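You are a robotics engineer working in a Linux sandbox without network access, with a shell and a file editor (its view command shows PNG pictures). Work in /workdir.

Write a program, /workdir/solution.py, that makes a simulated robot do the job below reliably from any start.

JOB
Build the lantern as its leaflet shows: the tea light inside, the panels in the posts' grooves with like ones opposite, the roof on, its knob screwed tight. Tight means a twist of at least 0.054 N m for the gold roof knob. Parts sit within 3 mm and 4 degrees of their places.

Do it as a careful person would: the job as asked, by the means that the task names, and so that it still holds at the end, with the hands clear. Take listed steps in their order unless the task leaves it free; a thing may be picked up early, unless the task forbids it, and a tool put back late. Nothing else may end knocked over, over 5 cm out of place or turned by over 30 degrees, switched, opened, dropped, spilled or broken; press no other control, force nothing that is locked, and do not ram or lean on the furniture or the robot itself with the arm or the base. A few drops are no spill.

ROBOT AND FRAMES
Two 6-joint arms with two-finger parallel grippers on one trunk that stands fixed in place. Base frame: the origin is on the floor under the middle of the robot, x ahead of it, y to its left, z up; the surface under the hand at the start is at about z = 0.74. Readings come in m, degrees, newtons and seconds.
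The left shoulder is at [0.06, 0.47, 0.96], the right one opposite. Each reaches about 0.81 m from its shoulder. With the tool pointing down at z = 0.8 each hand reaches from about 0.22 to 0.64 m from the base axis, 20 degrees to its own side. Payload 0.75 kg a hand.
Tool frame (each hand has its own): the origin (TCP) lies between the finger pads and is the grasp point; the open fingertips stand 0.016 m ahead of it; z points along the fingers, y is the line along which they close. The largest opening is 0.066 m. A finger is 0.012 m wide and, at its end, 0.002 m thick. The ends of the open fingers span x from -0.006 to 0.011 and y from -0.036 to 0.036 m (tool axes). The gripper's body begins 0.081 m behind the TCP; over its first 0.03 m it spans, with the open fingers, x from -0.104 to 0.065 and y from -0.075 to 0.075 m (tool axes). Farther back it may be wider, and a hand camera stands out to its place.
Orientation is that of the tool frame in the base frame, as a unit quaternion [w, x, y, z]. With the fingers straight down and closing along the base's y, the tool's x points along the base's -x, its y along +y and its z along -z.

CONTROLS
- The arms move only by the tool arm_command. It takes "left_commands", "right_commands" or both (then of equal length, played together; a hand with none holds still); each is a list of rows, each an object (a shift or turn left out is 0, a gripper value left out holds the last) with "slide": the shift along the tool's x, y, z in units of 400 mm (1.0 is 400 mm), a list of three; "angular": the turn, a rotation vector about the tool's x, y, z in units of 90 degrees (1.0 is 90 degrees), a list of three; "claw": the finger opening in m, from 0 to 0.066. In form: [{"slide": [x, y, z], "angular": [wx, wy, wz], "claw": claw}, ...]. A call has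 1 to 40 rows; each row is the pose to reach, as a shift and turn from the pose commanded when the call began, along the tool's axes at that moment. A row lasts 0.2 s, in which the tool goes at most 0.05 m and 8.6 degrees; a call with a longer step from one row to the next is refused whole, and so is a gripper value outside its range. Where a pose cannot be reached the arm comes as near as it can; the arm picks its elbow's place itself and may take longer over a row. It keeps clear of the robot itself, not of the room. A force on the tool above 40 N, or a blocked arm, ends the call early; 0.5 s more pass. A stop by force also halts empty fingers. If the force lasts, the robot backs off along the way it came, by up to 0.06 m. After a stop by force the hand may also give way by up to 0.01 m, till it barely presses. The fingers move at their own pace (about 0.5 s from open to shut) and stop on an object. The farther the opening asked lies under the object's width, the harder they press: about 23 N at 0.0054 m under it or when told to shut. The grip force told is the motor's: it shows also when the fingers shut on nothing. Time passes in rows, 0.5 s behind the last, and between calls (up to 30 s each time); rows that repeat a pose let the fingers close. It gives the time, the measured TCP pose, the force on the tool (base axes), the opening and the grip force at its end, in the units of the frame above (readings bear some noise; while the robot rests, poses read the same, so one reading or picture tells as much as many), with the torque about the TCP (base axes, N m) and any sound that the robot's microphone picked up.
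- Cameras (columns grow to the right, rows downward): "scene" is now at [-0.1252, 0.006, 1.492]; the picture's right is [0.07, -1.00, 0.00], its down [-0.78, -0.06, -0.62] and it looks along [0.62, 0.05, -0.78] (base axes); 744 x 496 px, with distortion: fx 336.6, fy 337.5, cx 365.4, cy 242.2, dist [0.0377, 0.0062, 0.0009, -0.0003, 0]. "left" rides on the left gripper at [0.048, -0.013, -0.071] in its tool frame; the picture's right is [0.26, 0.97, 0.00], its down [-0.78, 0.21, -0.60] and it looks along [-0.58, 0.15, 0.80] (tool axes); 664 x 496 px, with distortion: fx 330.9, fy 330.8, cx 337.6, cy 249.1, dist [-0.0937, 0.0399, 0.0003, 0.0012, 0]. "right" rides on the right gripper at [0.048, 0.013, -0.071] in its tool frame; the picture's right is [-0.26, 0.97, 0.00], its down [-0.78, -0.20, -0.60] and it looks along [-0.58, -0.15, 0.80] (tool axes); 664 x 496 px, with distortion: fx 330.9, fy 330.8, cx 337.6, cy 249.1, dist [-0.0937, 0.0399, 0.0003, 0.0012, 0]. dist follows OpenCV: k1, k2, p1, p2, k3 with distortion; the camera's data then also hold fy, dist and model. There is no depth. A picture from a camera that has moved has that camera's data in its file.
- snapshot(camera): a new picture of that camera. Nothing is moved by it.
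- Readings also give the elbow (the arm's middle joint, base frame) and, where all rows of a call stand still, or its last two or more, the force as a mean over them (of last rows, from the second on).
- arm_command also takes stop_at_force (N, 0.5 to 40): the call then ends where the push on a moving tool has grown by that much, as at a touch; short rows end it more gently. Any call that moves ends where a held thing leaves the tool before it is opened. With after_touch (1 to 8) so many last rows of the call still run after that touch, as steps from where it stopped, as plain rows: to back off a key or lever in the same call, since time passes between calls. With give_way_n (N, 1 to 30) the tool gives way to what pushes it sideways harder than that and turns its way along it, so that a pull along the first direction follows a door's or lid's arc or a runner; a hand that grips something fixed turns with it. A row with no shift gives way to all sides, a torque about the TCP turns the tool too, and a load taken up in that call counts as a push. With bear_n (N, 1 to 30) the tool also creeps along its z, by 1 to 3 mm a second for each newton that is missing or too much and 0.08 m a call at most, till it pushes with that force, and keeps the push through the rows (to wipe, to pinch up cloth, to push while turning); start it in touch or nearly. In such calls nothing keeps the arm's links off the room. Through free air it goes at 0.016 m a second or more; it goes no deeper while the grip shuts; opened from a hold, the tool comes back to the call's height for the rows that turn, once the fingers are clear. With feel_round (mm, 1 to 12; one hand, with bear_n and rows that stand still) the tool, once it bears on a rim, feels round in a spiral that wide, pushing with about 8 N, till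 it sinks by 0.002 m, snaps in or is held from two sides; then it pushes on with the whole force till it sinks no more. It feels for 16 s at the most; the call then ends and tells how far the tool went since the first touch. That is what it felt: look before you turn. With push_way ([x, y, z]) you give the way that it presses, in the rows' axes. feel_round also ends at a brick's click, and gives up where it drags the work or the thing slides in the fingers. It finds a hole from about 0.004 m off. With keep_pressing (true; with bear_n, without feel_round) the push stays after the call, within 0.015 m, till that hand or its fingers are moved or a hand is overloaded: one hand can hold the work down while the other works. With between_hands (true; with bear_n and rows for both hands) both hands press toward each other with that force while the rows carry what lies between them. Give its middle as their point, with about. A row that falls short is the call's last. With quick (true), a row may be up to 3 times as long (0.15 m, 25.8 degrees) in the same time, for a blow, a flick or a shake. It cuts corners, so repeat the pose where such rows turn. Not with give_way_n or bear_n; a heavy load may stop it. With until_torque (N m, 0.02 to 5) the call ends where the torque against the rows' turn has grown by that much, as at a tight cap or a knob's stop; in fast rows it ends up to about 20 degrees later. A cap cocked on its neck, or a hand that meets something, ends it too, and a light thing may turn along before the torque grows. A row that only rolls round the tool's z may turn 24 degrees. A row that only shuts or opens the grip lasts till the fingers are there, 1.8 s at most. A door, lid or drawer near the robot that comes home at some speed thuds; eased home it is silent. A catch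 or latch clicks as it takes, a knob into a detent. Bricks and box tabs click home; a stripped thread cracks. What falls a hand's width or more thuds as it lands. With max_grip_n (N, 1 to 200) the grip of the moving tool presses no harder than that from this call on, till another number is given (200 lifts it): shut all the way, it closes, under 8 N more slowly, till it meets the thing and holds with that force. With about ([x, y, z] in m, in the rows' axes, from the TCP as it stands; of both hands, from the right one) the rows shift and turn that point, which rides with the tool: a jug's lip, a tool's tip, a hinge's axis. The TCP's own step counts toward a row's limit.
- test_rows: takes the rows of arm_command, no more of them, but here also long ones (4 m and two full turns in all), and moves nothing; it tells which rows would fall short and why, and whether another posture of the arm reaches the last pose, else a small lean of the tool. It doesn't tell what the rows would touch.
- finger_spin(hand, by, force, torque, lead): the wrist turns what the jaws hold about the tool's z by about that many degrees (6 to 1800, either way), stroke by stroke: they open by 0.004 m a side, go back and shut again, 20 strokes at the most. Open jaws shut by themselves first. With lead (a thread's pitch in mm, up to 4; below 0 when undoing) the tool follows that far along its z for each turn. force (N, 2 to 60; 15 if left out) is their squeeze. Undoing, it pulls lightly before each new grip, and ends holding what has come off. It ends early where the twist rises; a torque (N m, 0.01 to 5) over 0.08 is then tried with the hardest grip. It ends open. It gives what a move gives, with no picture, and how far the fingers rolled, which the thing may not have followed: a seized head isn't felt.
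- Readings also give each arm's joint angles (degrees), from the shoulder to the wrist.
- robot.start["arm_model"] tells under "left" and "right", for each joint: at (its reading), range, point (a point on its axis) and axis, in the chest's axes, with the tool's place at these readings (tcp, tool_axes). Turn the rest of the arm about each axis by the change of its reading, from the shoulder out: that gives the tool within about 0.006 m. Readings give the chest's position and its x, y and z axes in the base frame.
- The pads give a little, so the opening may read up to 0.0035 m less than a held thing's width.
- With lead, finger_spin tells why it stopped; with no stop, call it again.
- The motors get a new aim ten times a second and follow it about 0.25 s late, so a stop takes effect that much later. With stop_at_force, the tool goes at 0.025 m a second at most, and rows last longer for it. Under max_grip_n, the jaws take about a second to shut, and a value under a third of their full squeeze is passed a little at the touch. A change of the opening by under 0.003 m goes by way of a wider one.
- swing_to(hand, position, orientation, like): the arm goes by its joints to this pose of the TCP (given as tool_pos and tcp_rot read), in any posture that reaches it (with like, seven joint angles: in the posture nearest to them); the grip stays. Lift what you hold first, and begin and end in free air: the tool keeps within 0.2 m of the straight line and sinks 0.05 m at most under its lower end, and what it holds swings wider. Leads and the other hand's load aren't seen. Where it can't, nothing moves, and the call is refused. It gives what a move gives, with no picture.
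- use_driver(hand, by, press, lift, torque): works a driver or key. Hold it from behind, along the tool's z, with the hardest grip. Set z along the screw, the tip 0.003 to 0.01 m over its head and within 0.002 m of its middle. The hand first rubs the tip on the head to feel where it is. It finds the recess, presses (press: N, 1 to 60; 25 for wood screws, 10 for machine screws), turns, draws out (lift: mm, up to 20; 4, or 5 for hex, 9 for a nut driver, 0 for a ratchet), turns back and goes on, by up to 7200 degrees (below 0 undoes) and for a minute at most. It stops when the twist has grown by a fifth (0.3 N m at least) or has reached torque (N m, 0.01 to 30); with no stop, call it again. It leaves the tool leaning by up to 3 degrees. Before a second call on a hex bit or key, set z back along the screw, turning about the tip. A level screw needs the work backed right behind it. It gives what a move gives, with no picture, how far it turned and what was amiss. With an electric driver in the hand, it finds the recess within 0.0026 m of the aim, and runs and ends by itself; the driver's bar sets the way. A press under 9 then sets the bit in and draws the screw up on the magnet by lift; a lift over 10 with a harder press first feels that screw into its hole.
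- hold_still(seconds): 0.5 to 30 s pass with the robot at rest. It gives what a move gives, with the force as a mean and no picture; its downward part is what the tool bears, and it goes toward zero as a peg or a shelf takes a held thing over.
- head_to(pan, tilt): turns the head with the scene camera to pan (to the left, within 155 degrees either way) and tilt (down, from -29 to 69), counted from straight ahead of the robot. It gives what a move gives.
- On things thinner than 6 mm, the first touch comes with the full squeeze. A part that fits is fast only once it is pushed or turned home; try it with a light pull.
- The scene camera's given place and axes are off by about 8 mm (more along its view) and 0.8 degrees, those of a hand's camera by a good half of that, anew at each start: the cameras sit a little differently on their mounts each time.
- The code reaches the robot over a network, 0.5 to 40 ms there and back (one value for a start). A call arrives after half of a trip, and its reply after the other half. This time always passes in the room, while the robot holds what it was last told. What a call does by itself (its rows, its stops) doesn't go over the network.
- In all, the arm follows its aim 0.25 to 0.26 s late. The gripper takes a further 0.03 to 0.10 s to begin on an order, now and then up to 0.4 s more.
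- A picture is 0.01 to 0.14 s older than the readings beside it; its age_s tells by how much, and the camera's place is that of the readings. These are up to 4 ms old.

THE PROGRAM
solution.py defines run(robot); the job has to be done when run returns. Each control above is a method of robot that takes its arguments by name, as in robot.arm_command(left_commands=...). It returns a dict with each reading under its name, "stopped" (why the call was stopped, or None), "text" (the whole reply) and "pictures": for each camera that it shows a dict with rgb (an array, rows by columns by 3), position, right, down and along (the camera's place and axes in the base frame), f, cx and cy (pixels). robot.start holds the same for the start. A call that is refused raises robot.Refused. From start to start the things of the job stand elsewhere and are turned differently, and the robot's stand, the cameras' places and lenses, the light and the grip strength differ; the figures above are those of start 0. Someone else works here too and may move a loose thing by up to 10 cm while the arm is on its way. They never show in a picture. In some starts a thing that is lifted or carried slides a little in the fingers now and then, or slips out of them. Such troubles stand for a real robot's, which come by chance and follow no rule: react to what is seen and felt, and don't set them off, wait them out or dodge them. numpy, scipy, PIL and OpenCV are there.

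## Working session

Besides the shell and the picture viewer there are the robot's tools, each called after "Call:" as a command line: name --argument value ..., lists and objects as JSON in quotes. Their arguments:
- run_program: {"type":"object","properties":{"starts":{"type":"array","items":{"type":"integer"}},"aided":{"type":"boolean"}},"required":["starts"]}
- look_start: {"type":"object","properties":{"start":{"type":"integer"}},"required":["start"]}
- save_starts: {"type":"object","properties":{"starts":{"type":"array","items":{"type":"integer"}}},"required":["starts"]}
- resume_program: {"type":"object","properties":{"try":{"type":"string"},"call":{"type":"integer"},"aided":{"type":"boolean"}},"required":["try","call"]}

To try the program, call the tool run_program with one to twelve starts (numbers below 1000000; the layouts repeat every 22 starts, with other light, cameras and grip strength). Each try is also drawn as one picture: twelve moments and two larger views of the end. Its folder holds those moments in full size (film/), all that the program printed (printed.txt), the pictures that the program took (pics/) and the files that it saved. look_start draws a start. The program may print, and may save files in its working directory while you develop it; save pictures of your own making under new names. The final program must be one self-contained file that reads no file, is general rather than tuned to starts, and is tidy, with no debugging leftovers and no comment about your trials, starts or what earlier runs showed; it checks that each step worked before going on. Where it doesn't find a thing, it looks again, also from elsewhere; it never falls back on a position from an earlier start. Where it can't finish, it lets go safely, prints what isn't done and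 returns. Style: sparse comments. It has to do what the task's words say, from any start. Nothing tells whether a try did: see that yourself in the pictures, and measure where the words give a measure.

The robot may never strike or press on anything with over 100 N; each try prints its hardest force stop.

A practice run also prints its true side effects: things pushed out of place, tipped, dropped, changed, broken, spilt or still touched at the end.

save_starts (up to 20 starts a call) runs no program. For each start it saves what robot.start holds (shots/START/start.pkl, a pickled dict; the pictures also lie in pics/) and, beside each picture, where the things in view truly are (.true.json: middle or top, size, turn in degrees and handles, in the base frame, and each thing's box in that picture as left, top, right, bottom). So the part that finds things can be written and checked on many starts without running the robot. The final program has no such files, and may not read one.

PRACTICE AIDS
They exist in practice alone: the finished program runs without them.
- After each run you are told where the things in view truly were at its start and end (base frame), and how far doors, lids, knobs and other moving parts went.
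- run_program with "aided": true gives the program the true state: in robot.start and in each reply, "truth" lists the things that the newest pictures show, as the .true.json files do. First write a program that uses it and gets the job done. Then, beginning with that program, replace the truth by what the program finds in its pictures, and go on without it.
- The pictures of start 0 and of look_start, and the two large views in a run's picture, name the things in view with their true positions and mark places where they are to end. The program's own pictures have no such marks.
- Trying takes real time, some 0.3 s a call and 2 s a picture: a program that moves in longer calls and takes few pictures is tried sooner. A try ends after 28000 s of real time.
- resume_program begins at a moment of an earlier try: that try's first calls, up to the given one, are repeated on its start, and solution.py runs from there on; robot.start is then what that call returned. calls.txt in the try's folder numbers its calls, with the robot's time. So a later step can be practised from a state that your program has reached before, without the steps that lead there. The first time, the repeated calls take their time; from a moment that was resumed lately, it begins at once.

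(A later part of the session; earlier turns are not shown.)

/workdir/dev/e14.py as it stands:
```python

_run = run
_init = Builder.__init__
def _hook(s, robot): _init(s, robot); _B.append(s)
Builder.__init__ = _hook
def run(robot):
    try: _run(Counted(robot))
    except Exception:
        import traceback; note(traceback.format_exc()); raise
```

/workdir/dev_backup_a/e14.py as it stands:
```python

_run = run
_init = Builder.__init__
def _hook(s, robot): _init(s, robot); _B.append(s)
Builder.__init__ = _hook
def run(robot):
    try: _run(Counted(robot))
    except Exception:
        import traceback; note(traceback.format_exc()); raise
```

```bash
cd /workdir/dev; cat p6_build.py; cat t_held.py
```

```text
# ---------------------------------------------------------------- the work place

# where the right shoulder is to stand to the board for the work; a longer pull would take the board's feet off the table
SHOULDER_PLACE, LONGEST_PULL, LONGEST_PUSH = np.array([-0.33, -0.215]), 0.078, 0.36
BOARD_DRAG, HOLD_OPENING = 11.0, 0.032
STANDING_POST, STANDING_PANEL = play((1, 1, 2), (0.6, 0.6, 0)), play((0.5, 2, 1), (0.7, 2.5, 0))
ANYHOW = play((3, 3, 4), (3, 3, 5))
# points of the board to look at, and the compass direction to look along
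VIEWS = {"left": (((0.04, 0.03), -30), ((0.0, 0.06), -110), ((0.12, 0.24), 100), ((-0.08, 0.25), 170)),
         "right": (((0.04, -0.03), 30), ((0.0, -0.06), 110), ((0.12, -0.22), -100), ((-0.08, -0.22), 170), ((-0.09, -0.2), -20))}


class Bench(Rig):
    """Knows what stands where, and moves the arms and the board among it."""

    def __init__(self, robot):
        super().__init__(robot)
        self.light, self.posts, self.panels, self.roof, self.knob = kit()
        self.parts = [self.light, *self.posts, *self.panels, self.roof, self.knob]
        self.loose = [self.roof, self.light, self.knob]
        self.base, self.arm = pose(NEST), self.right
        self.board = self.home = self.way_in = self.held = self.hold = self.knob_height = None

    def things(self, *without):
        """Shapes and poses of all that stands on the board."""
        return [(holder, np.eye(4)) for holder in HOLDERS] + [(BASE, self.base)] * (BASE not in without) + \
            [(part.shape, part.T) for part in self.parts if part.T is not None and part not in without and part is not self.held]

    def furniture(self, arm):
        return [(ROBOT_STAND, arm.stand()), (SURROUNDINGS, arm.told_stand @ self.home)]

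    def obstacles(self, arm, *without):
        return self.things(*without) + self.furniture(arm) + [(PLATE, np.eye(4)), (TABLE, np.eye(4))]

    def other(self, arm):
        return self.left if arm is self.right else self.right

    def travel(self, arm, q, claw=None):
        load = None if self.held is None else moved(self.hold, self.held.outline)
        obstacles = self.obstacles(arm) + bulk(self.other(arm))
        self.follow(arm, plan_path(arm, q, max(arm.width, claw or 0), obstacles, load), claw)

    def park(self, *arms):
        for arm in arms:
            q = arm.solve(arm.stand() @ pose([0.29, -0.56 * arm.sign, 1.03], hand_axes(0)))[0]
            if np.abs(q - arm.q).max() > 5:
                self.travel(arm, q)

    def use(self, arm):
        """Takes the other arm out of this one's way."""
        self.park(self.other(arm))
        self.arm = arm
        return arm

    def view(self, arm, point, side, *wanted):
        self.use(arm)
        self.travel(arm, plan_view(arm, np.asarray(point), (0.27, 0.32), self.obstacles(arm), self.things(*wanted), side), 0.066)
        return self.look(arm)

    def overview(self):
        """A scene picture in the board's frame, and the board's pose in the robot's."""
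        for pan in (0, -20, 20, 0):
            reply = self.robot.snapshot(camera="scene")
            pic = Picture(reply["pictures"]["scene"])
            board = locate_board(pic)
            keep(pic, None, reply)
            if board is not None:
                return pic, board
            self.robot.head_to(pan=pan, tilt=50)
        raise Trouble("the project board is not in view")

    # ---- finding the kit

    def survey(self):
        board = locate_board(Picture(self.robot.start["pictures"]["scene"]))
        self.anchor_board(self.overview()[1] if board is None else board)
        self.park(*sorted(self.arms, key=lambda arm: -abs(arm.tool()[1, 3])))
        pic, board = self.overview()
        self.anchor_board(board)
        pics = [pic] + [self.view(arm, (*xy, 0), side) for arm in self.arms for xy, side in VIEWS[arm.name]]
        if sum(pic.placed for pic in pics[1:]) < 3:
            raise Trouble("the hands do not see the board")
        self.way_in = self.plan_way_in()
        for post in self.posts:
            self.identify(post, [(POST, T) for T in post.lookalikes(post.T)], STANDING_POST, pics)
        for panel in self.panels:
            self.identify(panel, [(shape, panel.T) for shape in PANELS.values()], STANDING_PANEL, pics)
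        for part in self.loose:
            self.settle(part, search(part, pics, self.things(part)))
        for part in self.loose:
            if part.T is None:
                self.find(part)

    def anchor_board(self, board):
        self.board = self.home = board
        for arm in self.arms:
            arm.told_stand = inv(board)

    def identify(self, part, kinds, spread, pics):
        """Tells which of these shapes and poses the part in a holder has."""
        things = self.things(part)
        for side in (0, 120, -120, None):
            views = best_pictures(part.shape, part.T, pics, things, 4)
            fits = [Fit(shape, T, spread, views, things) for shape, T in kinds]
            second, best = sorted(fits, key=evidence)[-2:]
            part.shape = kinds[fits.index(best)][0]
            note("kinds", np.array([evidence(fit) for fit in fits]))
            if best.support > 0.4 and (evidence(best) > evidence(second) + 20 or side is None):
                return self.settle(part, best)
            if side is not None:
                pics.append(self.view(self.left if part.T[1, 3] > 0 else self.right, moved(part.T, part.shape.middle), side, part))
        self.settle(part, None)

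    def settle(self, part, fit):
        part.T, part.play = (fit.T, fit.spread) if fit else (None, None)
        note("found", part.name, fit and show(fit.T), fit and fit.support)
        return fit is not None

    def find(self, part):
        """Looks for a part where it was last, where it was to go and where it came from, then all over the board."""
        things, pics, seen = self.things(part), [], []
        guesses = [T for T in (part.T, part.goal, part.origin) if T is not None]
        for guess in guesses:
            point = moved(guess, part.shape.middle)
            if all(np.linalg.norm((point - other)[:2]) > 0.05 for other in seen):
                arm = self.left if moved(self.board, point)[1] > 0.05 else self.right
                pics += [self.view(arm, point, side, part) for side in (70, -70)]
                seen.append(point)
            fits = [Fit(part.shape, T, ANYHOW, best_pictures(part.shape, T, pics, things, 2), things) for T in guesses]
            for fit in fits:
                note("local fit", show(fit.T), fit.support, fit.seen)
            fit = max(fits, key=merit)
            fit = search(part, pics, things, max(merit(fit) - 0.1, 0.6)) or fit
            if merit(fit) > 0.6:
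                return self.settle(part, fit)
        self.park(self.arm, self.other(self.arm))
        pics.append(self.overview()[0])
        for arm in (self.right, self.left):
            pics += [self.view(arm, (*xy, 0), side) for xy, side in VIEWS[arm.name]]
            if self.settle(part, search(part, pics, things, 0.55 if arm is self.right else 0.4)):
                return
        raise Trouble("the " + part.name + " is nowhere to be seen")

    # ---- sliding the board

    def plan_way_in(self):
        """The shift that takes the board to the work place; what the pull falls short by is partly made up sideways."""
        x, y = moved(self.right.stand(), self.right.shoulder)[:2] - SHOULDER_PLACE
        return np.maximum([x, y + 0.45 * min(x + LONGEST_PULL, 0)], [-LONGEST_PULL, -LONGEST_PUSH])

    def work_place(self, share=(1, 1)):
        """The board's pose at which the right arm reaches everything with a well bent elbow, or a share of the way there."""
        return upright(self.home[:3, 3] + np.r_[self.way_in * share, 0])

    def arms_at(self, board):
        """The arms as they would stand to the board in this pose."""
        arms = [copy.copy(arm) for arm in self.arms]
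        for arm in arms:
            arm.told_stand = inv(board)
        return arms

    def hinders_slide(self, part):
        """Whether a loose part would not ride along on the board, or is in the way of a hand."""
        if tilt_of(part.T) > 3 or (np.abs(part.T[:2, 3]) > BOARD[:2] / 2 - 0.008).any() \
                or ROBOT_STAND.distance(np.eye(4), moved(self.work_place() @ part.T, part.outline)).min() < 0.008:
            return True
        M, fixed = inv(self.board) @ self.work_place(), self.things(*self.loose)
        return any(self.plan_hold(arm, M, fixed + [(part.shape, part.T)])[0] > self.plan_hold(arm, M, fixed)[0] + 1.5
                   for arm in self.arms)

    def fetchable(self, part, goals):
        """Whether the right arm can take a part to one of these goals once the board is at the work place."""
        arm = self.arms_at(self.work_place())[1]
        return plan_move(arm, part, goals, self.obstacles(arm, part), 0.03)[0] < 4.5

    def slide_board(self, target):
        """Grips the two outer panel stands and slides the board to this pose in the robot's frame."""
        for tries in itertools.count():
            M = inv(self.board) @ target
            if np.linalg.norm(M[:2, 3]) < 0.02 and abs(yaw_of(M)) < 4:
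                return
            if tries == 3:
                raise Trouble("the board does not slide")
            holds = {arm: self.plan_hold(arm, M, self.things())[1] for arm in (self.arm, self.other(self.arm))}
            if any(T is None for T in holds.values()):
                raise Trouble("there is no room to take hold of the board")
            for arm, T in holds.items():
                self.travel(arm, arm.solve(shifted(T, 0.05 * UP))[0], HOLD_OPENING)
                self.look(arm)
            try:
                for arm, T in holds.items():
                    self.glide(arm, shifted(T, 0.008 * UP))
                    self.glide(arm, T, 0.004)
                    note("at hold", gap(T, arm.tool()) * U6)
                self.drag_board(M)
            except Trouble as trouble:
                print("Sliding the board:", trouble)
            self.command({arm: np.linspace(arm.aim, arm.relax(), 4) for arm in self.arms})
            self.command({arm: [arm.aim] for arm in self.arms}, HOLD_OPENING)
            for arm in self.arms:
                self.lift(arm, 0.14, 0.02)
            board = self.overview()[1]
            for arm in self.arms:
                arm.rebase(inv(self.board) @ board)
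            self.board = board

    def plan_hold(self, arm, M, things):
        """The cost and tool pose with which this hand best grips its stand for a move of the board by M."""
        x, y, _ = max(STAND_SEATS, key=lambda seat: -arm.sign * seat[1])
        things, furniture = things[len(HOLDERS):], self.furniture(arm)
        best, least = None, np.inf
        for lean, out in itertools.product(range(0, 45, 5), np.arange(-0.02, 0.0251, 0.0025)):
            T = pose((x, y - arm.sign * out, 0.004 + lean * 1e-4), hand_axes(90 * arm.sign, lean)) @ pose((-PAD[0], 0, -0.016))
            q, room = arm.solve(np.vstack([raised(T, (0, 0.015, 0.03, 0.06)), [M @ T]]))
            free = min(clearance(arm, q[:4], HOLD_OPENING, things).min(), clearance(arm, q, HOLD_OPENING, furniture).min() + 0.002)
            cost = tightness(free, 0.02) + 0.2 * strain(q, room).mean() + 5 * abs(out)
            if room.min() > 0 and cost < least:
                best, least = T, cost
        return least, best

    def drag_board(self, M):
        """Moves the board slowly, so that nothing rattles; the trailing hand pushes and neither pulls off its stand."""
        way = gap(np.eye(4), M)
        steps = math.ceil(max(np.linalg.norm(way[3:]), 0.3 * abs(way[2])) / 0.004)
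        x, y, _ = unit(way[3:]) * BOARD_DRAG
        self.command({arm: [arm.aim] for arm in self.arms}, 0)
        paths = {arm: arm.solve(np.array([twist(way * k / steps) for k in range(steps + 1)]) @ arm.tool())[0] for arm in self.arms}
        for rows in [[0] * 4] + [range(k, min(k + 12, steps) + 1) for k in range(0, steps, 12)]:
            if not all(0.015 < arm.width < 0.024 for arm in self.arms):
                raise Trouble("a hand has lost its stand")
            self.command({arm: arm.aims_for(path[rows][1:], path[rows][0], (x / 2, arm.sign * (2 + max(arm.sign * y, 0)), 2))
                          for arm, path in paths.items()})
            note("  push", *[x for arm, path in paths.items() for x in (gap(arm.tool(path[rows][-1]), arm.tool())[3:] * 1e3, arm.force.round(), arm.width * 1e3)])


# ---------------------------------------------------------------- taking and placing

class Handler(Bench):
    """Takes parts up, carries them and puts them down with the arm in use."""

    def pick(self, part, goals, rise, options=None, care=1.0, slack=0.0012):
        """Takes the part in a grip that suits one of the goals, which becomes the part's goal."""
        arm, confirmed = self.arm, False
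        for _ in range(5):
            _, grip, part.goal = plan_move(arm, part, goals, self.obstacles(arm, part), rise, options, care)
            if grip is None:
                raise OutOfReach("the " + part.name + " is out of reach")
            note("plan", arm.name, part.name, _, show(part.T), "->", show(part.goal), "lean", -math.degrees(math.asin(grip[2, 0])), "q", arm.solve(part.goal @ grip)[0].round(), moved(grip, PAD) * 1e3)
            planned = part.T
            self.travel(self.use(arm), arm.solve(shifted(planned @ grip, 0.04 * UP))[0], part.opening)
            pics = [self.look(arm)]
            fits = [Fit(part.shape, T, part.play, pics, self.things(part)) for T in part.lookalikes(planned)]
            fit = max(fits, key=lambda fit: evidence(fit) + 4 * (fit is fits[0]))
            note("close fit", show(fit.T), fit.support, fit.seen)
            if merit(fit) > 0.45:
                part.T = fit.T
            elif not confirmed:
                self.find(part)
                confirmed = np.linalg.norm(part.T[:3, 3] - planned[:3, 3]) < 0.004
                continue
            if np.linalg.norm(gap(planned, part.T) * ([0.06] * 3 + [1] * 3)) < 0.006 \
                    and arm.solve(raised(part.T @ grip, (0, 0.015, 0.03)))[1].min() > -1:
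                break
        else:
            raise Trouble("the " + part.name + " does not stay in place")
        T = part.T @ grip
        self.glide(arm, shifted(T, 0.015 * UP))
        self.hover(arm, T, PAD * UP, LEVEL / slack, 4)
        self.grip(arm, 0)
        note("width", arm.width * 1e3, gap(T, arm.tool()) * U6)
        if not part.fills(arm.width):
            raise Trouble("the " + part.name + " was not gripped")
        self.held, self.hold = part, pose(moved(inv(arm.tool()), T[:3, 3]) * [1, 0, 1]) @ inv(grip)
        part.origin = part.T
        self.lift(arm, 0.03, 0.008)
        self.track()

    def let_go(self, opening):
        arm = self.arm
        if arm.push.any():
            self.follow(arm, [arm.q], free=False)
        if self.held:
            self.held.T, self.held = self.carried(), None
        self.grip(arm, opening)
        self.lift(arm, 0.045)

    def carried(self):
        return self.arm.tool() @ self.hold

    def over(self, T, height):
        """The tool pose that has the held part this far above T."""
        return shifted(T, height * UP) @ inv(self.hold)

    def carry(self, T, height, step=0.007):
        """Moves the held part straight to this height above T, and tells how far off it stays."""
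        self.glide(self.arm, self.over(T, height), step, free=False)
        note("  carry", height * 1e3, gap(shifted(T, height * UP), self.carried()) * U6, self.arm.force.round(), round(self.arm.width * 1e3, 1))
        return self.carried()[:3, 3] - T[:3, 3] - height * UP

    def track(self):
        """Looks how the held part sits in the fingers."""
        pic, part = self.look(self.arm), self.held
        R, p = self.hold[:3, :3], self.hold[:3, 3]
        to_part = np.block([[R.T, np.zeros((3, 3))], [-R.T @ np.cross(np.eye(3), p), R.T]])
        best = None
        for k in (1, 3.5, 7):
            fit = Fit(part.shape, self.carried(), to_part @ play((1.2, 2.5 * k, 1.2), (1.5 * k, 0.6, 1.5 * k), PAD), [pic], self.things())
            if best is None or fit.score > 1.03 * best.score and fit.support > best.support:
                best = fit
            elif best.support > 0.62:
                break
        note("held fit", k, gap(self.hold, inv(self.arm.tool()) @ best.T) * U6, best.support, best.seen)
        if merit(best) < 0.35 or not part.fills(self.arm.width):
            raise Trouble("the " + part.name + " is not seen in the fingers")
        self.hold = inv(self.arm.tool()) @ best.T
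        return pic

    def refit(self, shape, T, spread, pic, *without):
        """Where a thing that should be near T shows in the picture."""
        fit = Fit(shape, T, spread, [pic], self.things(*without) + ([(self.held.shape, self.carried())] if self.held else []))
        note("refit", gap(T, fit.T) * U6, fit.support, fit.seen)
        return fit.T if merit(fit) > 0.45 else T

    def insert(self, T, mouth, locate, tolerance):
        """Lowers the held part to its seat, near T, through an opening this far above; locate finds the seat in a picture."""
        self.travel(self.arm, self.arm.solve(self.over(T, mouth + 0.028))[0])
        for _ in range(6):
            T = locate(self.track())
            self.hover(self.arm, self.over(T, mouth + 0.003), self.hold[:3, 3], tolerance)
            T = locate(self.track())
            if np.linalg.norm(tolerance @ (self.carried() - T)[:3, 3]) > 1:
                self.hover(self.arm, self.over(T, mouth + 0.003), self.hold[:3, 3], tolerance)
            if self.enters(T, mouth, locate) and self.sinks(T, mouth):
                return T
            self.carry(T, mouth + 0.012, 0.008)
        raise Trouble("the " + self.held.name + " does not go in")

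    def enters(self, T, mouth, locate):
        """Dips the held part into the opening and tells whether it met nothing."""
        arm, free = self.arm, self.arm.force[2]
        short = self.carry(T, mouth - 0.005, 0.003)[2]
        note("  probe", gap(shifted(T, (mouth - 0.005) * UP), self.carried()) * U6, free, arm.force.round())
        if short > 0.002 and self.held in self.posts:
            self.wiggle(arm)
            short = self.carried()[2, 3] - T[2, 3] - mouth + 0.005
            note("  wiggled", gap(shifted(T, (mouth - 0.005) * UP), self.carried()) * U6, arm.force.round())
        if short > (0.0012 if arm.force[2] > free + 3.5 else 0.0028):
            return False
        if self.held not in self.panels:
            return True
        # a panel that catches turns in the fingers or tips a post before any force shows
        hold, seat = self.hold, locate(self.track())
        slip = np.linalg.norm(moved(hold, self.held.outline) - moved(self.hold, self.held.outline), axis=1).max()
        note("slip", slip * 1e3, gap(T, seat) * U6)
        return slip < 0.002 and np.linalg.norm(gap(T, seat)[3:]) < 0.0012

    def sinks(self, T, mouth):
        """Lowers the held part in stages and presses it home; False as soon as it meets anything on the way."""
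        arm = self.arm
        for height in (0.08, 0.06, 0.04, 0.02, 0.01, 0.002):
            if height < mouth - 0.007:
                off = self.carry(T, height)
                if height > 0.002 and max(off[2], np.linalg.norm(off[:2])) > 0.004:
                    return False
        for force in (3, 7):
            self.lift(arm, max(T[2, 3] - self.carried()[2, 3], -0.002), 0.001, free=False, push=-force * UP)
            note("  press", force, gap(T, self.carried()) * U6, arm.force.round())
            if self.carried()[2, 3] - T[2, 3] < 0.0015:
                return True
            self.track()
        return self.carried()[2, 3] - T[2, 3] < 0.003

    def set_down(self, T):
        part = self.held
        self.travel(self.arm, self.arm.solve(self.over(T, 0.03))[0])
        self.track()
        self.hover(self.arm, self.over(T, 0.018), self.hold[:3, 3], LEVEL / 0.001, 3)
        for height in (0.01, 0.004, -0.0005):
            if self.carry(T, height, 0.003)[2] > 0.004:
                break
        self.let_go(part.opening)

    def free_spots(self, part):
        """Places on the board with room for a loose part and the fingers, the handiest first."""
        xy = np.array(list(itertools.product(np.arange(-0.13, 0.14, 0.02), np.arange(-0.1, 0.3, 0.02))))
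        points = part.outline + np.c_[xy, np.zeros(len(xy))][:, None]
        room = np.min([shape.distance(T, points).min(1) for shape, T in self.things(part)], 0)
        costs = np.linalg.norm(xy - part.spot, axis=1) + 4 * np.maximum(0.04 - room, 0)
        costs[(room < 0.008) | (np.abs(points[..., :2]) > BOARD[:2] / 2 + 0.004).any((1, 2))
              | (np.linalg.norm(xy - part.T[:2, 3], axis=1) < 0.03)] = np.inf
        while costs.min() < np.inf:
            best = xy[costs.argmin()]
            yield np.r_[best, 0]
            costs[np.linalg.norm(xy - best, axis=1) < 0.035] = np.inf

    def plan_aside(self, part, arms, spots=6):
        """The cost, arm and goals with which a loose part is best stood on a free spot of the board."""
        for spot in itertools.islice(self.free_spots(part), spots):
            goals = part.turns(pose(spot))
            costs = [plan_move(arm, part, goals, self.obstacles(arm, part), 0.03, care=0.2)[0] for arm in arms]
            note("aside", part.name, spot * 1e3, np.array(costs))
            if min(costs) < np.inf:
                return min(costs), arms[int(np.argmin(costs))], goals
        return np.inf, None, None

    def set_aside(self, part):
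        if not self.held:
            _, arm, goals = self.plan_aside(part, self.arms)
            if arm is None:
                raise OutOfReach("no arm reaches the " + part.name)
            self.use(arm)
            self.pick(part, goals, 0.03, care=0.2)
        self.set_down(part.goal)
        spread = play((0, 0, 3 * (part is self.roof)), (3, 3, 0))
        self.settle(part, Fit(part.shape, part.goal, spread, [self.look(self.arm)], self.things(part)))

    def station_for(self, part):
        """A pose of the board in which an arm can move this part; the way there should not tip it over an edge."""
        brink = np.sign(part.T[:2, 3]) * (np.abs(part.T[:2, 3]) > BOARD[:2] / 2 - 0.008)
        best, least = None, np.inf
        for share in itertools.product((0, 1), (0, 0.25, 0.5, 0.75, 1)):
            board = self.work_place(share)
            way = (inv(self.board) @ board)[:2, 3]
            cost = 10 * np.linalg.norm(way) + 100 * abs(way @ brink)
            if np.linalg.norm(way) > 0.03 and cost < least:
                cost += self.plan_aside(part, self.arms_at(board), 2)[0]
                if cost < least:
                    best, least = board, cost
        if best is None:
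            raise OutOfReach("no arm reaches the " + part.name)
        return best

    def bring_near(self, part):
        """Sets a part aside, if need be after sliding the board to where an arm reaches it."""
        for _ in range(2):
            with contextlib.suppress(OutOfReach):
                return self.set_aside(part)
            self.slide_board(self.station_for(part))
            self.find(part)
        self.set_aside(part)

    def recover(self, part):
        """After a mishap: keeps the part if it is still held, else frees the hand and looks for it."""
        arm = self.arm
        if self.held:
            self.grip(arm, 0)
            if part.fills(arm.width):
                if self.carried()[2, 3] < POST_TOP + 0.02:
                    self.lift(arm, 0.015, 0.005, free=False)
                return
            part.T, self.held = self.carried(), None
            part.T[2, 3] = level_at(part.T[:2, 3])
        self.let_go(max(part.opening, arm.width) if arm.width > 0.0006 else 0)
        self.find(part)
exec(open('ld.py').read().split("if __name__")[0])
def note(*a): pass
posts=[(POST,pose(NEST)@upright(np.r_[0.042*c,0.005],90*k)) for k,c in enumerate(CORNERS)]+[(BASE,pose(NEST))]
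for r in sorted(sum((glob.glob('/workdir/runs/%s*/'%a) for a in sys.argv[1:]),[])):
    L=open(r+'out.txt').read().split('=== state post5')[1].split('=== state panel9')[0]
    nums=[int(l.split()[1]) for l in L.split('\n') if l.startswith('  pic')][:40]
    P=load(r.split('/')[-2],nums); res={}; base=None
    for n,p in P.items():
        if p.name!='right': continue
        for t in p.truth:
            if t['name']=='lantern base': base=t
        if base is None: continue
        B=upright(np.array(base['centre'])-[0,0,0.009],base['yaw']+90)@pose(-NEST)
        for t in p.truth:
            if 'panel' in t['name'] and 0.865<t['foot_top_z'][0]<0.88 and t['tilt']<1 and p.width<0.004:
                sh=PANELS['white' if 'white' in t['name'] else 'red']
                T0=inv(B)@upright(np.array(t['centre'])-[0,0,0.048],t['yaw']+90)
                tool=p.tool; h=inv(tool)@T0; pad=moved(inv(h),PAD); T0=T0@pose((pad[0],0,0))
                for sw in (0,0.0002,0.0004):
                    sh.swell=sw; hold=inv(tool)@T0
                    for it in range(4):
                        R,q=hold[:3,:3],hold[:3,3]
                        to=np.block([[R.T,np.zeros((3,3))],[-R.T@np.cross(np.eye(3),q),R.T]])
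                        f=Fit(sh,tool@hold,to@play((1.2,2.5*3.5,1.2),(1.5*3.5,0.6,1.5*3.5),PAD),[p],posts); hold=inv(tool)@f.T
                    res.setdefault(sw,[]).append(np.r_[(f.T-T0)[2,3]*1e3,f.support])
    print(r.split('/')[-2],*['| %.1f: n%d dz %.2f sd %.2f s%.2f'%(k*1e3,len(v),np.mean(v,0)[0],np.std(v,0)[0],np.mean(v,0)[1]) for k,v in res.items()],flush=True)
```

```bash
cd /workdir/dev; cat ld.py | head -50; cat mk.sh; sed -e 's/res.setdefault(sw,\[\]).append(np.r_\[(f.T-T0)\[2,3\]\*1e3,f.support\])/res.setdefault(sw,[]).append(np.r_[(f.T-T0)[2,3]*1e3,f.support])/' -e 's/hold=inv(tool)@f.T$/hold=inv(tool)@f.T; print(n,sw,it,(gap(T0,f.T)*U6).round(1),round(f.support,2),round(f.seen),round(f.score))/' t_held.py > t_held2.py; ./mk.sh e14.py; python3 t_held2.py 039_start78
```

```text
import sys,glob,os
_src=''.join(open('/workdir/dev/'+f).read() for f in sorted(os.listdir('/workdir/dev')) if f[0]=='p' and f[1].isdigit() and f.endswith('.py'))+open('/workdir/dev/dbg.py').read()
open('/tmp/all_%d.py'%os.getpid(),'w').write(_src)
exec(compile(_src,'/tmp/all_%d.py'%os.getpid(),'exec'))
def rundir(run=None):
    if run is None: return sorted(glob.glob('/workdir/runs/*/'),key=os.path.getmtime)[-1]
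    return sorted(glob.glob(f'/workdir/runs/{run}*/'))[-1]
def load(run=None,only=None):
    out={}
    for f in sorted(glob.glob(rundir(run)+'pic[0-9]*.pkl')):
        n=int(f[-7:-4])
        if only and n not in only: continue
        d=pickle.load(open(f,'rb'))
        K=d['K']; p=Picture(dict(rgb=cv2.imdecode(d.pop('png'),1),f=K[0,0],fy=K[1,1],cx=K[0,2],cy=K[1,2],dist=d['dist'],right=[1,0,0],down=[0,1,0],along=[0,0,1],position=[0,0,0]))
        vars(p).update(d); p.number=n; out[n]=p
    return out
def sheet(ims,cols=3,sc=1,out='/tmp/m.png',rot=False,labels=None):
    o=[]
    for i,im in enumerate(ims):
        lab=labels[i] if labels else str(getattr(im,'number',''))
        im=getattr(im,'rgb',im)
        if rot: im=im[::-1,::-1]
        im=cv2.resize(im,None,fx=sc,fy=sc,interpolation=cv2.INTER_CUBIC if sc>1 else cv2.INTER_AREA)
        cv2.putText(im,lab,(4,14),0,0.5,(255,255,0),1); o.append(im)
    H=max(i.shape[0] for i in o);W=max(i.shape[1] for i in o)
    o=[np.pad(i,((0,H-i.shape[0]),(0,W-i.shape[1]),(0,0))) for i in o]
    while len(o)%cols: o.append(np.zeros_like(o[0]))
    cv2.imwrite(out,np.vstack([np.hstack(o[i:i+cols]) for i in range(0,len(o),cols)])[...,::-1])
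def ortho(p,T,u0,u1,v0,v1,res,gamma=1):
    """view of the plane z=0 of frame T; u right, v up"""
    U,V=np.meshgrid(np.arange(u0,u1,res)+res/2,np.arange(v1,v0,-res)-res/2)
    uv=p.project(moved(T,np.stack([U,V,0*U],-1))).astype(np.float32)
    im=cv2.remap(p.rgb,uv[...,0],uv[...,1],cv2.INTER_CUBIC)
    return (255*(im/255.)**gamma).astype(np.uint8)
def ticks(im,u0,u1,v0,v1,res,st):
    im=im.copy()
    for u in np.arange(math.ceil(u0/st)*st,u1,st):
        x=int(round((u-u0)/res)); im[::4,x:x+1]=(0,255,255); cv2.putText(im,'%g'%round(u*1e3,1),(x+1,im.shape[0]-3),0,0.35,(255,255,0),1)
    for v in np.arange(math.ceil(v0/st)*st,v1,st):
        y=int(round((v1-v)/res)); im[y:y+1,::4]=(0,255,255); cv2.putText(im,'%g'%round(v*1e3,1),(1,y-1),0,0.35,(255,255,0),1)
    return im
U6=np.array([57.3]*3+[1e3]*3)
def overlay(shape,T,p,sc=4,others=(),pad=25,size=None):
    e=Edges(shape,T,p,others)
    if not len(e.uv): return np.zeros((50,50,3),np.uint8)
    e.search(4)
    lo=np.maximum(e.uv.min(0)-pad,0).astype(int); hi=np.minimum(e.uv.max(0)+pad,p.rgb.shape[1::-1]).astype(int)
    if size: sc=size/max(hi-lo)
    im=cv2.resize((255*(p.rgb[lo[1]:hi[1],lo[0]:hi[0]]/255.)**0.75).astype(np.uint8),None,fx=sc,fy=sc,interpolation=cv2.INTER_CUBIC)
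    m=np.minimum(1,2*(e.strengths*np.exp(-0.5*e.offsets**2)).max(1))
#!/bin/bash
cd /workdir/dev; cat p[0-9]*.py dbg.py "$@" > ../solution.py
48 0 0 [ 0.1  0.2  0.1 -0.1 -0.8  0.6] 0.98 91 90
48 0 1 [ 0.1  0.3  0.1 -0.1 -0.8  1. ] 0.98 91 90
48 0 2 [ 0.1  0.3  0.1 -0.1 -0.8  1.1] 0.98 91 90
48 0 3 [ 0.1  0.3  0.1 -0.1 -0.8  1.1] 0.98 91 90
48 0.0002 0 [ 0.   0.2  0.1 -0.2 -0.8 -0.4] 0.98 92 91
48 0.0002 1 [ 0.1  0.2  0.1 -0.2 -0.8 -0.3] 0.98 92 91
48 0.0002 2 [ 0.1  0.2  0.1 -0.2 -0.8 -0.2] 0.98 92 91
48 0.0002 3 [ 0.1  0.2  0.1 -0.2 -0.8 -0.2] 0.98 92 91
48 0.0004 0 [ 0.   0.2  0.1 -0.2 -0.8 -0.4] 0.98 92 91
48 0.0004 1 [ 0.   0.2  0.1 -0.2 -0.8 -0.4] 0.98 92 91
48 0.0004 2 [ 0.   0.2  0.1 -0.2 -0.8 -0.4] 0.98 92 91
48 0.0004 3 [ 0.   0.2  0.1 -0.2 -0.8 -0.4] 0.98 92 91
54 0 0 [ 0.2  0.  -0.   0.2 -0.9  0.6] 0.91 99 90
54 0 1 [ 0.2  0.  -0.   0.2 -1.   1. ] 0.91 99 90
54 0 2 [ 0.2  0.1 -0.   0.2 -1.   1. ] 0.91 99 90
54 0 3 [ 0.2  0.1 -0.   0.2 -1.   1. ] 0.91 99 90
54 0.0002 0 [ 0.2  0.  -0.   0.2 -1.   0.9] 0.91 99 90
54 0.0002 1 [ 0.2  0.1 -0.   0.2 -1.   1.1] 0.91 99 90
54 0.0002 2 [ 0.2  0.  -0.   0.2 -1.   1. ] 0.91 99 90
54 0.0002 3 [ 0.2  0.  -0.   0.2 -1.   1. ] 0.91 99 90
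54 0.0004 0 [ 0.2  0.  -0.   0.2 -1.   0.9] 0.91 99 90
54 0.0004 1 [ 0.2  0.  -0.   0.2 -1.   1.1] 0.91 99 90
54 0.0004 2 [ 0.2  0.  -0.   0.2 -1.   1. ] 0.91 99 90
54 0.0004 3 [ 0.2  0.  -0.   0.2 -1.   1.1] 0.91 99 90
60 0 0 [-0.2 -0.1  0.5 -0.3 -0.4  0.2] 0.95 142 134
60 0 1 [-0.2 -0.1  0.5 -0.3 -0.4  0.2] 0.95 142 134
60 0 2 [-0.2 -0.1  0.5 -0.3 -0.4  0.2] 0.95 142 134
60 0 3 [-0.2 -0.1  0.5 -0.3 -0.4  0.2] 0.95 142 134
60 0.0002 0 [-0.2 -0.1  0.5 -0.3 -0.4  0.1] 0.95 142 134
60 0.0002 1 [-0.2 -0.1  0.5 -0.3 -0.4  0.1] 0.95 142 134
60 0.0002 2 [-0.2 -0.1  0.5 -0.3 -0.4  0.1] 0.95 142 134
60 0.0002 3 [-0.2 -0.1  0.5 -0.3 -0.4  0.1] 0.95 142 134
60 0.0004 0 [-0.2 -0.1  0.5 -0.3 -0.4  0.1] 0.95 142 134
60 0.0004 1 [-0.2 -0.1  0.5 -0.3 -0.4  0.1] 0.95 142 134
60 0.0004 2 [-0.2 -0.1  0.5 -0.3 -0.4  0.1] 0.95 142 134
60 0.0004 3 [-0.2 -0.1  0.5 -0.3 -0.4  0.1] 0.95 142 134
66 0 0 [ 0.   0.3  0.5 -1.  -0.2 -0.3] 0.88 142 124
66 0 1 [-0.   0.3  0.5 -1.1 -0.2 -0.3] 0.87 142 123
66 0 2 [-0.   0.4  0.5 -1.1 -0.3 -0.3] 0.87 142 123
66 0 3 [ 0.   0.3  0.5 -1.  -0.2 -0.3] 0.87 142 124
66 0.0002 0 [-0.4  1.2  0.6  0.2  0.4 -8.3] 0.87 138 119
66 0.0002 1 [ -0.6   1.8   0.7   1.1   0.9 -13.9] 0.88 138 121
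66 0.0002 2 [ -0.8   2.1   0.8   1.4   1.1 -16.5] 0.91 131 119
66 0.0002 3 [ -0.8   2.1   0.8   1.4   1.1 -16.6] 0.9 132 119
66 0.0004 0 [-0.4  1.2  0.6  0.2  0.5 -8.6] 0.86 139 119
66 0.0004 1 [ -0.6   1.7   0.7   0.9   0.8 -13. ] 0.88 137 121
66 0.0004 2 [ -0.8   2.1   0.8   1.4   1.1 -16.5] 0.91 132 119
66 0.0004 3 [ -0.8   2.1   0.8   1.4   1.1 -16.7] 0.91 132 119
039_start78 | 0.0: n4 dz 0.51 sd 0.58 s0.93 | 0.2: n4 dz -3.90 sd 7.34 s0.94 | 0.4: n4 dz -3.98 sd 7.35 s0.94
```

```bash
cd /workdir/dev; cat p7_job.py; cat p4_rig.py
```

```text
# ---------------------------------------------------------------- the lantern

LIGHT_SEAT, POST_SEAT, PANEL_SEAT, POST_TOP, ROOF_SEAT = 0.012, 0.005, 0.018, 0.118, 0.1115
KNOB_SEAT, STUD_TOP, KNOB_WAIST = 0.0505, 0.0585, 0.0165
WIND, TWIST = 120.0, 0.1
RESTING_ROOF = play((1, 1, 1), (0.8, 0.8, 1.2))


class Builder(Handler):
    def fit_part(self, part, goals, mouth, spread):
        """Fetches a part and seats it at one of the goals, which are given in the base's frame."""
        if self.held is not part:
            if part.seated(part.T):
                return
            self.use(self.right)
            self.pick(part, [self.base @ T for T in goals], mouth + 0.028)
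        goal = min(goals, key=lambda T: np.abs(self.base @ T - part.goal).max())

        def on_base(pic):
            self.base = self.refit(BASE, self.base, play((0, 0, 0.3), (0.4, 0.4, 0)), pic, BASE)
            return self.base @ goal

        def in_grooves(pic):
            T, mouths = self.base @ goal, []
            for side in (-1, 1):
                post = min(self.posts, key=lambda p: np.linalg.norm(p.T[:3, 3] - moved(T, (0, 0.042 * side, 0))))
                seen = self.refit(POST, post.T, play((0.4, 0.4, 1), (0.4, 0.4, 0)), pic, post)
                mouths.append(min(moved(seen, [(-0.0065, 0, 0.113), (0, -0.0065, 0.113)]), key=lambda p: np.linalg.norm(p - T[:3, 3])))
            x, y, _ = mouths[1] - mouths[0]
            return upright(np.r_[np.mean(mouths, 0)[:2], T[2, 3]], math.degrees(math.atan2(-x, y)))

        T = self.base @ goal
        if part in self.panels:
            part.seat = self.insert(T, mouth, in_grooves, T[:3, :2].T / [[0.0006], [0.001]])
        else:
            part.seat = self.insert(T, mouth, on_base, LEVEL / 0.0006)
        self.let_go(part.width + 0.012)
        fit = Fit(part.shape, part.seat, spread, [self.look(self.arm)], self.things(part))
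        note("check", part.name, gap(part.seat, fit.T) * U6, fit.support, fit.seen)
        part.T, part.play = fit.T, spread
        if merit(fit) < 0.4 or not part.seated(fit.T):
            raise Trouble("the " + part.name + " is not in its place")

    def vacant(self, goals):
        taken = np.array([part.T[:2, 3] for part in self.parts if part.done] + [(1, 1)])
        return [T for T in goals if np.linalg.norm(taken - (self.base @ T)[:2, 3], axis=1).min() > 0.01]

    def put_light(self, light):
        self.fit_part(light, light.turns(pose(UP * LIGHT_SEAT)), BASE_TOP - LIGHT_SEAT, play((4, 4, 0), (1.5, 1.5, 2)))

    def put_post(self, post):
        goals = [upright(np.r_[0.042 * corner, POST_SEAT], 90 * k) for k, corner in enumerate(CORNERS)]
        self.fit_part(post, self.vacant(goals), BASE_TOP - POST_SEAT, play((1.5, 1.5, 2), (0.5, 0.5, 4)))

    def put_panel(self, panel):
        yaw = 0 if panel.shape is PANELS["white"] else 90
        goals = [upright((0, 0, 0), yaw + turn) @ pose((0.042, 0, PANEL_SEAT)) for turn in (0, 180)]
        self.fit_part(panel, [T for goal in self.vacant(goals) for T in panel.turns(goal)], POST_TOP - PANEL_SEAT,
                      play((1, 1.5, 1), (1, 1, 4)))

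    def put_roof(self, roof):
        self.fit_part(roof, roof.turns(pose(UP * ROOF_SEAT)), POST_TOP - ROOF_SEAT, play((2, 2, 2), (2, 2, 3)))

    # ---- the knob

    def wound_back(self, point, target):
        """The upright tool pose, with the wrist wound back for a stroke, that has a point of the tool at the target."""
        arm, yaw = self.right, 0.0
        for _ in range(2):
            T = pose(target - hand_axes(yaw) @ point, hand_axes(yaw))
            yaw += wrap(arm.solve(T)[0][5] + WIND)
        return pose(target - hand_axes(yaw) @ point, hand_axes(yaw))

    def start_thread(self, knob):
        """Sets the knob on the stud and turns it until a light pull lifts the roof along."""
        arm, roof = self.right, self.roof
        if not self.held:
            self.use(arm)
            self.pick(knob, knob.turns(roof.T @ pose(STUD_TOP * UP)), 0.02, SCREWING_GRIPS, slack=0.0005)

        def above(height):
            return self.wound_back(self.hold[:3, 3], moved(roof.T, (STUD_TOP + height) * UP))

        self.travel(arm, arm.solve(above(0.025))[0])
        for _ in range(8):
            for _ in range(2):
                roof.T = self.refit(ROOF, roof.T, RESTING_ROOF, self.track(), roof)
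                if np.linalg.norm((above(0.006) - arm.tool())[:3, 3] / [0.0006, 0.0006, 0.002]) > 1:
                    self.hover(arm, above(0.006), self.hold[:3, 3], LEVEL / 0.0005)
            note("knob hold", self.hold[:3, 3] * 1e3, tilt_of(self.hold))
            self.glide(arm, above(-0.003), 0.003, free=False)
            note("  on stud", moved(inv(roof.T), self.carried()[:3, 3]) * 1e3, arm.force.round())
            self.roll(arm, WIND)
            note("  turned", moved(inv(roof.T), self.carried()[:3, 3]) * 1e3, arm.force.round())
            self.lift(arm, 0.004, 0.002, free=False)
            pulled = self.refit(ROOF, shifted(roof.T, 0.002 * UP), play((1, 1, 1), (0.8, 0.8, 2.5)), self.track(), roof)
            height = moved(inv(pulled), self.carried()[:3, 3])[2]
            note("  pulled", moved(inv(roof.T), self.carried()[:3, 3]) * 1e3, height * 1e3, arm.force.round())
            if height < STUD_TOP - 0.0007:
                self.lift(arm, roof.T[2, 3] - pulled[2, 3] - 0.001, 0.002, free=False)
                self.follow(arm, [arm.q], free=False)
                knob.T, self.held, self.knob_height = roof.T @ pose(height * UP), None, height
                return
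            self.lift(arm, 0.008, 0.004, free=False)
            self.roll(arm, -WIND)
        raise Trouble("the knob's thread does not take")

    def tighten(self, roof):
        """Turns the knob down stroke by stroke, centring on it anew each time, until it lies on the roof and resists twice."""
        arm, knob, pad, stops = self.right, self.knob, PAD * UP, 0
        knob.T = None
        self.put_roof(roof)
        knob.T = roof.T @ pose(self.knob_height * UP)
        if np.linalg.norm(moved(arm.tool(), pad) - knob.T[:3, 3]) > 0.025:
            self.travel(self.use(arm), arm.solve(self.wound_back(pad, moved(knob.T, 0.05 * UP)))[0], knob.opening)
        for _ in range(18):
            self.grip(arm, knob.opening)
            self.roll(arm, -WIND)
            pic = self.look(arm)
            roof.T = self.refit(ROOF, roof.T, RESTING_ROOF, pic, roof)
            fit = Fit(KNOB, roof.T @ pose(self.knob_height * UP), play((0, 0, 0), (0.5, 0.5, 2)), [pic], self.things(knob))
            if merit(fit) < 0.45 or not roof.seated(roof.T, 1 if stops > 1 else 1.5):
                raise Trouble("the roof has shifted")
            knob.T, self.knob_height, target = fit.T, moved(inv(roof.T), fit.T[:3, 3])[2], moved(fit.T, KNOB_WAIST * UP)
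            note("stroke", self.knob_height * 1e3, (target - moved(arm.tool(), pad)) * 1e3, fit.support, gap(roof.seat, roof.T) * U6)
            if stops > 1 and self.knob_height < KNOB_SEAT + 0.001:
                return self.lift(arm, 0.05)
            if np.linalg.norm((target - moved(arm.tool(), pad)) / [0.0007, 0.0007, 0.0025]) > 1:
                self.hover(arm, self.wound_back(pad, target), pad, LEVEL / 0.0006)
            self.follow(arm, [arm.q], free=False)
            self.grip(arm, 0)
            if not knob.fills(arm.width):
                raise Trouble("the knob was not gripped")
            stops = stops + 1 if self.wring(arm, WIND, 6.1 if self.knob_height < KNOB_SEAT + 0.0013 else 16) else 0
            note("  spun", stops, (target - moved(arm.tool(), pad)) * 1e3, arm.q[5], arm.width * 1e3)
        raise Trouble("the knob does not come down tight")

    def wring(self, arm, angle, step):
        """Rolls the wrist toward this reading and tells whether the twist stopped it."""
        try:
            self.roll(arm, angle, step, until_torque=TWIST)
        except Trouble as trouble:
            if "torque" not in str(trouble):
                raise
            return True
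        return False

    # ---- the whole job

    def persist(self, part, step):
        """Tries a step again after each mishap; a loose part that is out of reach is first moved."""
        mishap, awkward = part.T is None, False
        for _ in range(8):
            try:
                if mishap:
                    self.recover(part)
                    mishap = False
                if awkward:
                    self.bring_near(part)
                    self.slide_board(self.work_place())
                    awkward = False
                return step(part)
            except OutOfReach:
                note("TROUBLE", "out of reach", part.name)
                if awkward or part not in self.loose or step in (self.set_aside, self.bring_near):
                    raise
                awkward = True
            except self.mishaps as trouble:
                note("TROUBLE", trouble)
                print("Trying again:", trouble)
                mishap = True
        raise Trouble("the " + part.name + " could not be placed")

    def prepare(self):
        """Moves loose parts that lie awkwardly, and slides the board to the work place."""
        goals = self.light.turns(self.base @ pose(UP * LIGHT_SEAT))
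        for step, part in itertools.product((self.set_aside, self.bring_near), self.loose):
            if self.hinders_slide(part) or part is self.light and not self.fetchable(part, goals):
                with contextlib.suppress(OutOfReach):
                    self.persist(part, step)
        self.slide_board(self.work_place())

    def steps(self):
        panels = sorted(self.panels, key=lambda panel: panel.shape is PANELS["red"])
        return [(self.light, self.put_light), *((post, self.put_post) for post in self.posts),
                *((panel, self.put_panel) for panel in panels), (self.roof, self.put_roof)]

    def place(self, part, step):
        self.persist(part, step)
        part.done = True
        if part in self.posts:
            part.T = upright(np.r_[part.T[:2, 3], POST_SEAT], yaw_of(part.T))

    def build(self):
        self.survey()
        mark(self, "survey")
        self.prepare()
        mark(self, "in")
        for part, step in self.steps():
            self.place(part, step)
            mark(self, part.name.split()[-1] + str(sum(p.done for p in self.parts)))
        self.screw_on()

    def screw_on(self):
        self.persist(self.knob, self.start_thread)
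        self.roof.done = False
        self.persist(self.roof, self.tighten)
        self.roof.done = self.knob.done = True
        mark(self, "knob11")

    def put_back(self):
        if self.held:
            self.set_down(self.held.origin)

    def free_hand(self):
        self.let_go(self.arm.width + 0.016)

    def move_back(self):
        self.slide_board(shifted(self.home, [-0.008, -0.012, 0]))

    def rest(self):
        self.park(self.arm, self.other(self.arm))

    def attempt(self, step):
        """Runs a step and tells whether it went through."""
        try:
            step()
            return True
        except self.mishaps as trouble:
            note("STOPPED", step.__name__, trouble)
            print("Gave up:", trouble)
            return False


def run(robot):
    builder = Builder(robot)
    if not builder.attempt(builder.build) and builder.way_in is not None:
        builder.attempt(builder.put_back)
        builder.attempt(builder.free_hand)
    undone = [part.name for part in builder.parts if not part.done]
    if builder.way_in is not None:
        undone += ["project board"] * (not builder.attempt(builder.move_back))
        builder.attempt(builder.rest)
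    mark(builder, "back")
    print("Not in place: " + ", ".join(undone) if undone else "The lantern is built.")


# ---------------------------------------------------------------- moving and looking

class Rig:
    """The robot, moved and read in the board's frame."""

    def __init__(self, robot):
        self.robot = robot
        self.left, self.right = self.arms = [Arm(name, robot.start) for name in ("left", "right")]
        self.reply = robot.start
        self.mishaps = (Trouble, robot.Refused, np.linalg.LinAlgError)

    def take(self, reply):
        self.reply = reply
        for arm in self.arms:
            arm.read(reply)

    def command(self, aims, claw=None, **options):
        """Plays each arm's motor aims together."""
        rows = {arm.name + "_commands": arm.rows(part, claw) for arm, part in aims.items()}
        self.take(self.robot.arm_command(**rows, **options))
        stopped = self.reply["stopped"]
        hear(self.reply)
        if options: note("  wrung", self.reply["right_ft_torque"], self.right.q[5], self.right.force.round(), self.reply["right_grip_force"])
        if stopped or "as far as the arm can" in self.reply["text"]:
            for arm in aims:
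                self.anchor(arm)
            raise Trouble("a move ended early: " + str(stopped or "out of reach"))
        for arm, part in aims.items():
            arm.aim = part[-1]

    def anchor(self, arm):
        """Makes the arm's aim known again, where it stands."""
        arm.aim = arm.relax()
        T = arm.chain(arm.aim)[2]
        x, y, z, w = Rotation.from_matrix(T[:3, :3]).as_quat().tolist()
        try:
            self.take(self.robot.swing_to(hand=arm.name, position=T[:3, 3].tolist(), orientation=[w, x, y, z],
                                          like=np.insert(arm.aim, 2, 0).tolist()))
        except self.robot.Refused:
            note("anchor refused")
            arm.aim = arm.q.copy()

    def follow(self, arm, path, claw=None, free=True, push=(0, 0, 0)):
        start, aims = arm.q, arm.spaced(arm.aims_for(np.asarray(path), push=push))
        for first in range(0, len(aims), 40):
            self.command({arm: aims[first:first + 40]}, claw)
        if free:
            arm.adapt(0.2 * ((arm.q - start) * arm.way > 0.8))

    def glide(self, arm, T, step=0.012, partly=False, **options):
        """Moves the tool straight to T, or if partly will do, as far toward it as the arm reaches."""
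        start = arm.tool()
        d = gap(start, T)
        n = max(1, math.ceil(max(np.linalg.norm(d[3:]), 0.15 * np.linalg.norm(d[:3])) / step))
        path, room = arm.solve(np.array([nudged(start, d * k / n) for k in range(1, n + 1)]))
        reached = (room > -4) & (np.abs(path - arm.q).max(1) < 120)
        if not reached[-1] and not partly:
            raise Trouble("a pose is out of reach")
        if reached.any():
            self.follow(arm, path[reached], **options)

    def hover(self, arm, T, point, tolerance, tries=6):
        """Lowers the tool to T, again from above until the joints' friction is learnt and a point of the tool arrives true."""
        goal, top = arm.solve(raised(T, (0, 0.01)))[0]
        top = goal + np.where(top > goal + 0.02, 1, -1) * np.maximum(np.abs(goal - top), 0.45)
        for k in range(tries):
            self.follow(arm, [top], free=False)
            self.follow(arm, np.linspace(top, goal, 4)[1:], free=False)
            arm.adapt(0.8 / (k + 1) ** 0.6)
            miss = moved(T, point) - moved(arm.tool(), point)
            note("  hover", k, miss * 1e3, arm.force.round())
            if np.linalg.norm(tolerance @ miss) < 1 + 0.1 * k and abs(miss[2]) < 0.0015:
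                break

    def lift(self, arm, height, step=0.012, **options):
        self.glide(arm, shifted(arm.tool(), height * UP), step, True, **options)

    def wiggle(self, arm):
        """Circles the hand by a millimetre or two with waist and wrist, so that the push stays as it is."""
        a = np.arange(1, 21) * math.pi / 4
        size = np.abs(np.sin(a / 5)) ** 0.5
        self.command({arm: arm.aim + np.outer(size * np.sin(a), (0.45, 0, 0, 0, 0, 0)) + np.outer(size * np.cos(a), (0, 0, 0, 0, 0.75, 0))})

    def roll(self, arm, angle, step=23.5, **options):
        """Turns the last joint alone, to this reading."""
        n = max(1, math.ceil(abs(angle - arm.aim[5]) / step))
        self.command({arm: np.linspace(arm.aim, np.r_[arm.aim[:5], angle], n + 1)[1:]}, **options)

    def grip(self, arm, width):
        self.command({arm: [arm.aim]}, min(width, 0.066))

    def look(self, arm):
        """A picture from the hand, placed by the board's grid where that shows."""
        reply = self.robot.snapshot(camera=arm.name)
        pic = Picture(reply["pictures"][arm.name], arm.camera())
        found = len(arm.sights) > 2 and locate_by_grid(pic, True) or locate_by_grid(pic, False)
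        if found:
            pic.T = found[0]
            if len(arm.sights) > 1 or settle_cell(pic):
                arm.learn(pic.T, found[1])
            else:
                found = None
        note("look", arm.name, "miss", bool(found))
        pic.placed, pic.T = bool(found), arm.camera()
        keep(pic, arm, reply)
        return pic
```

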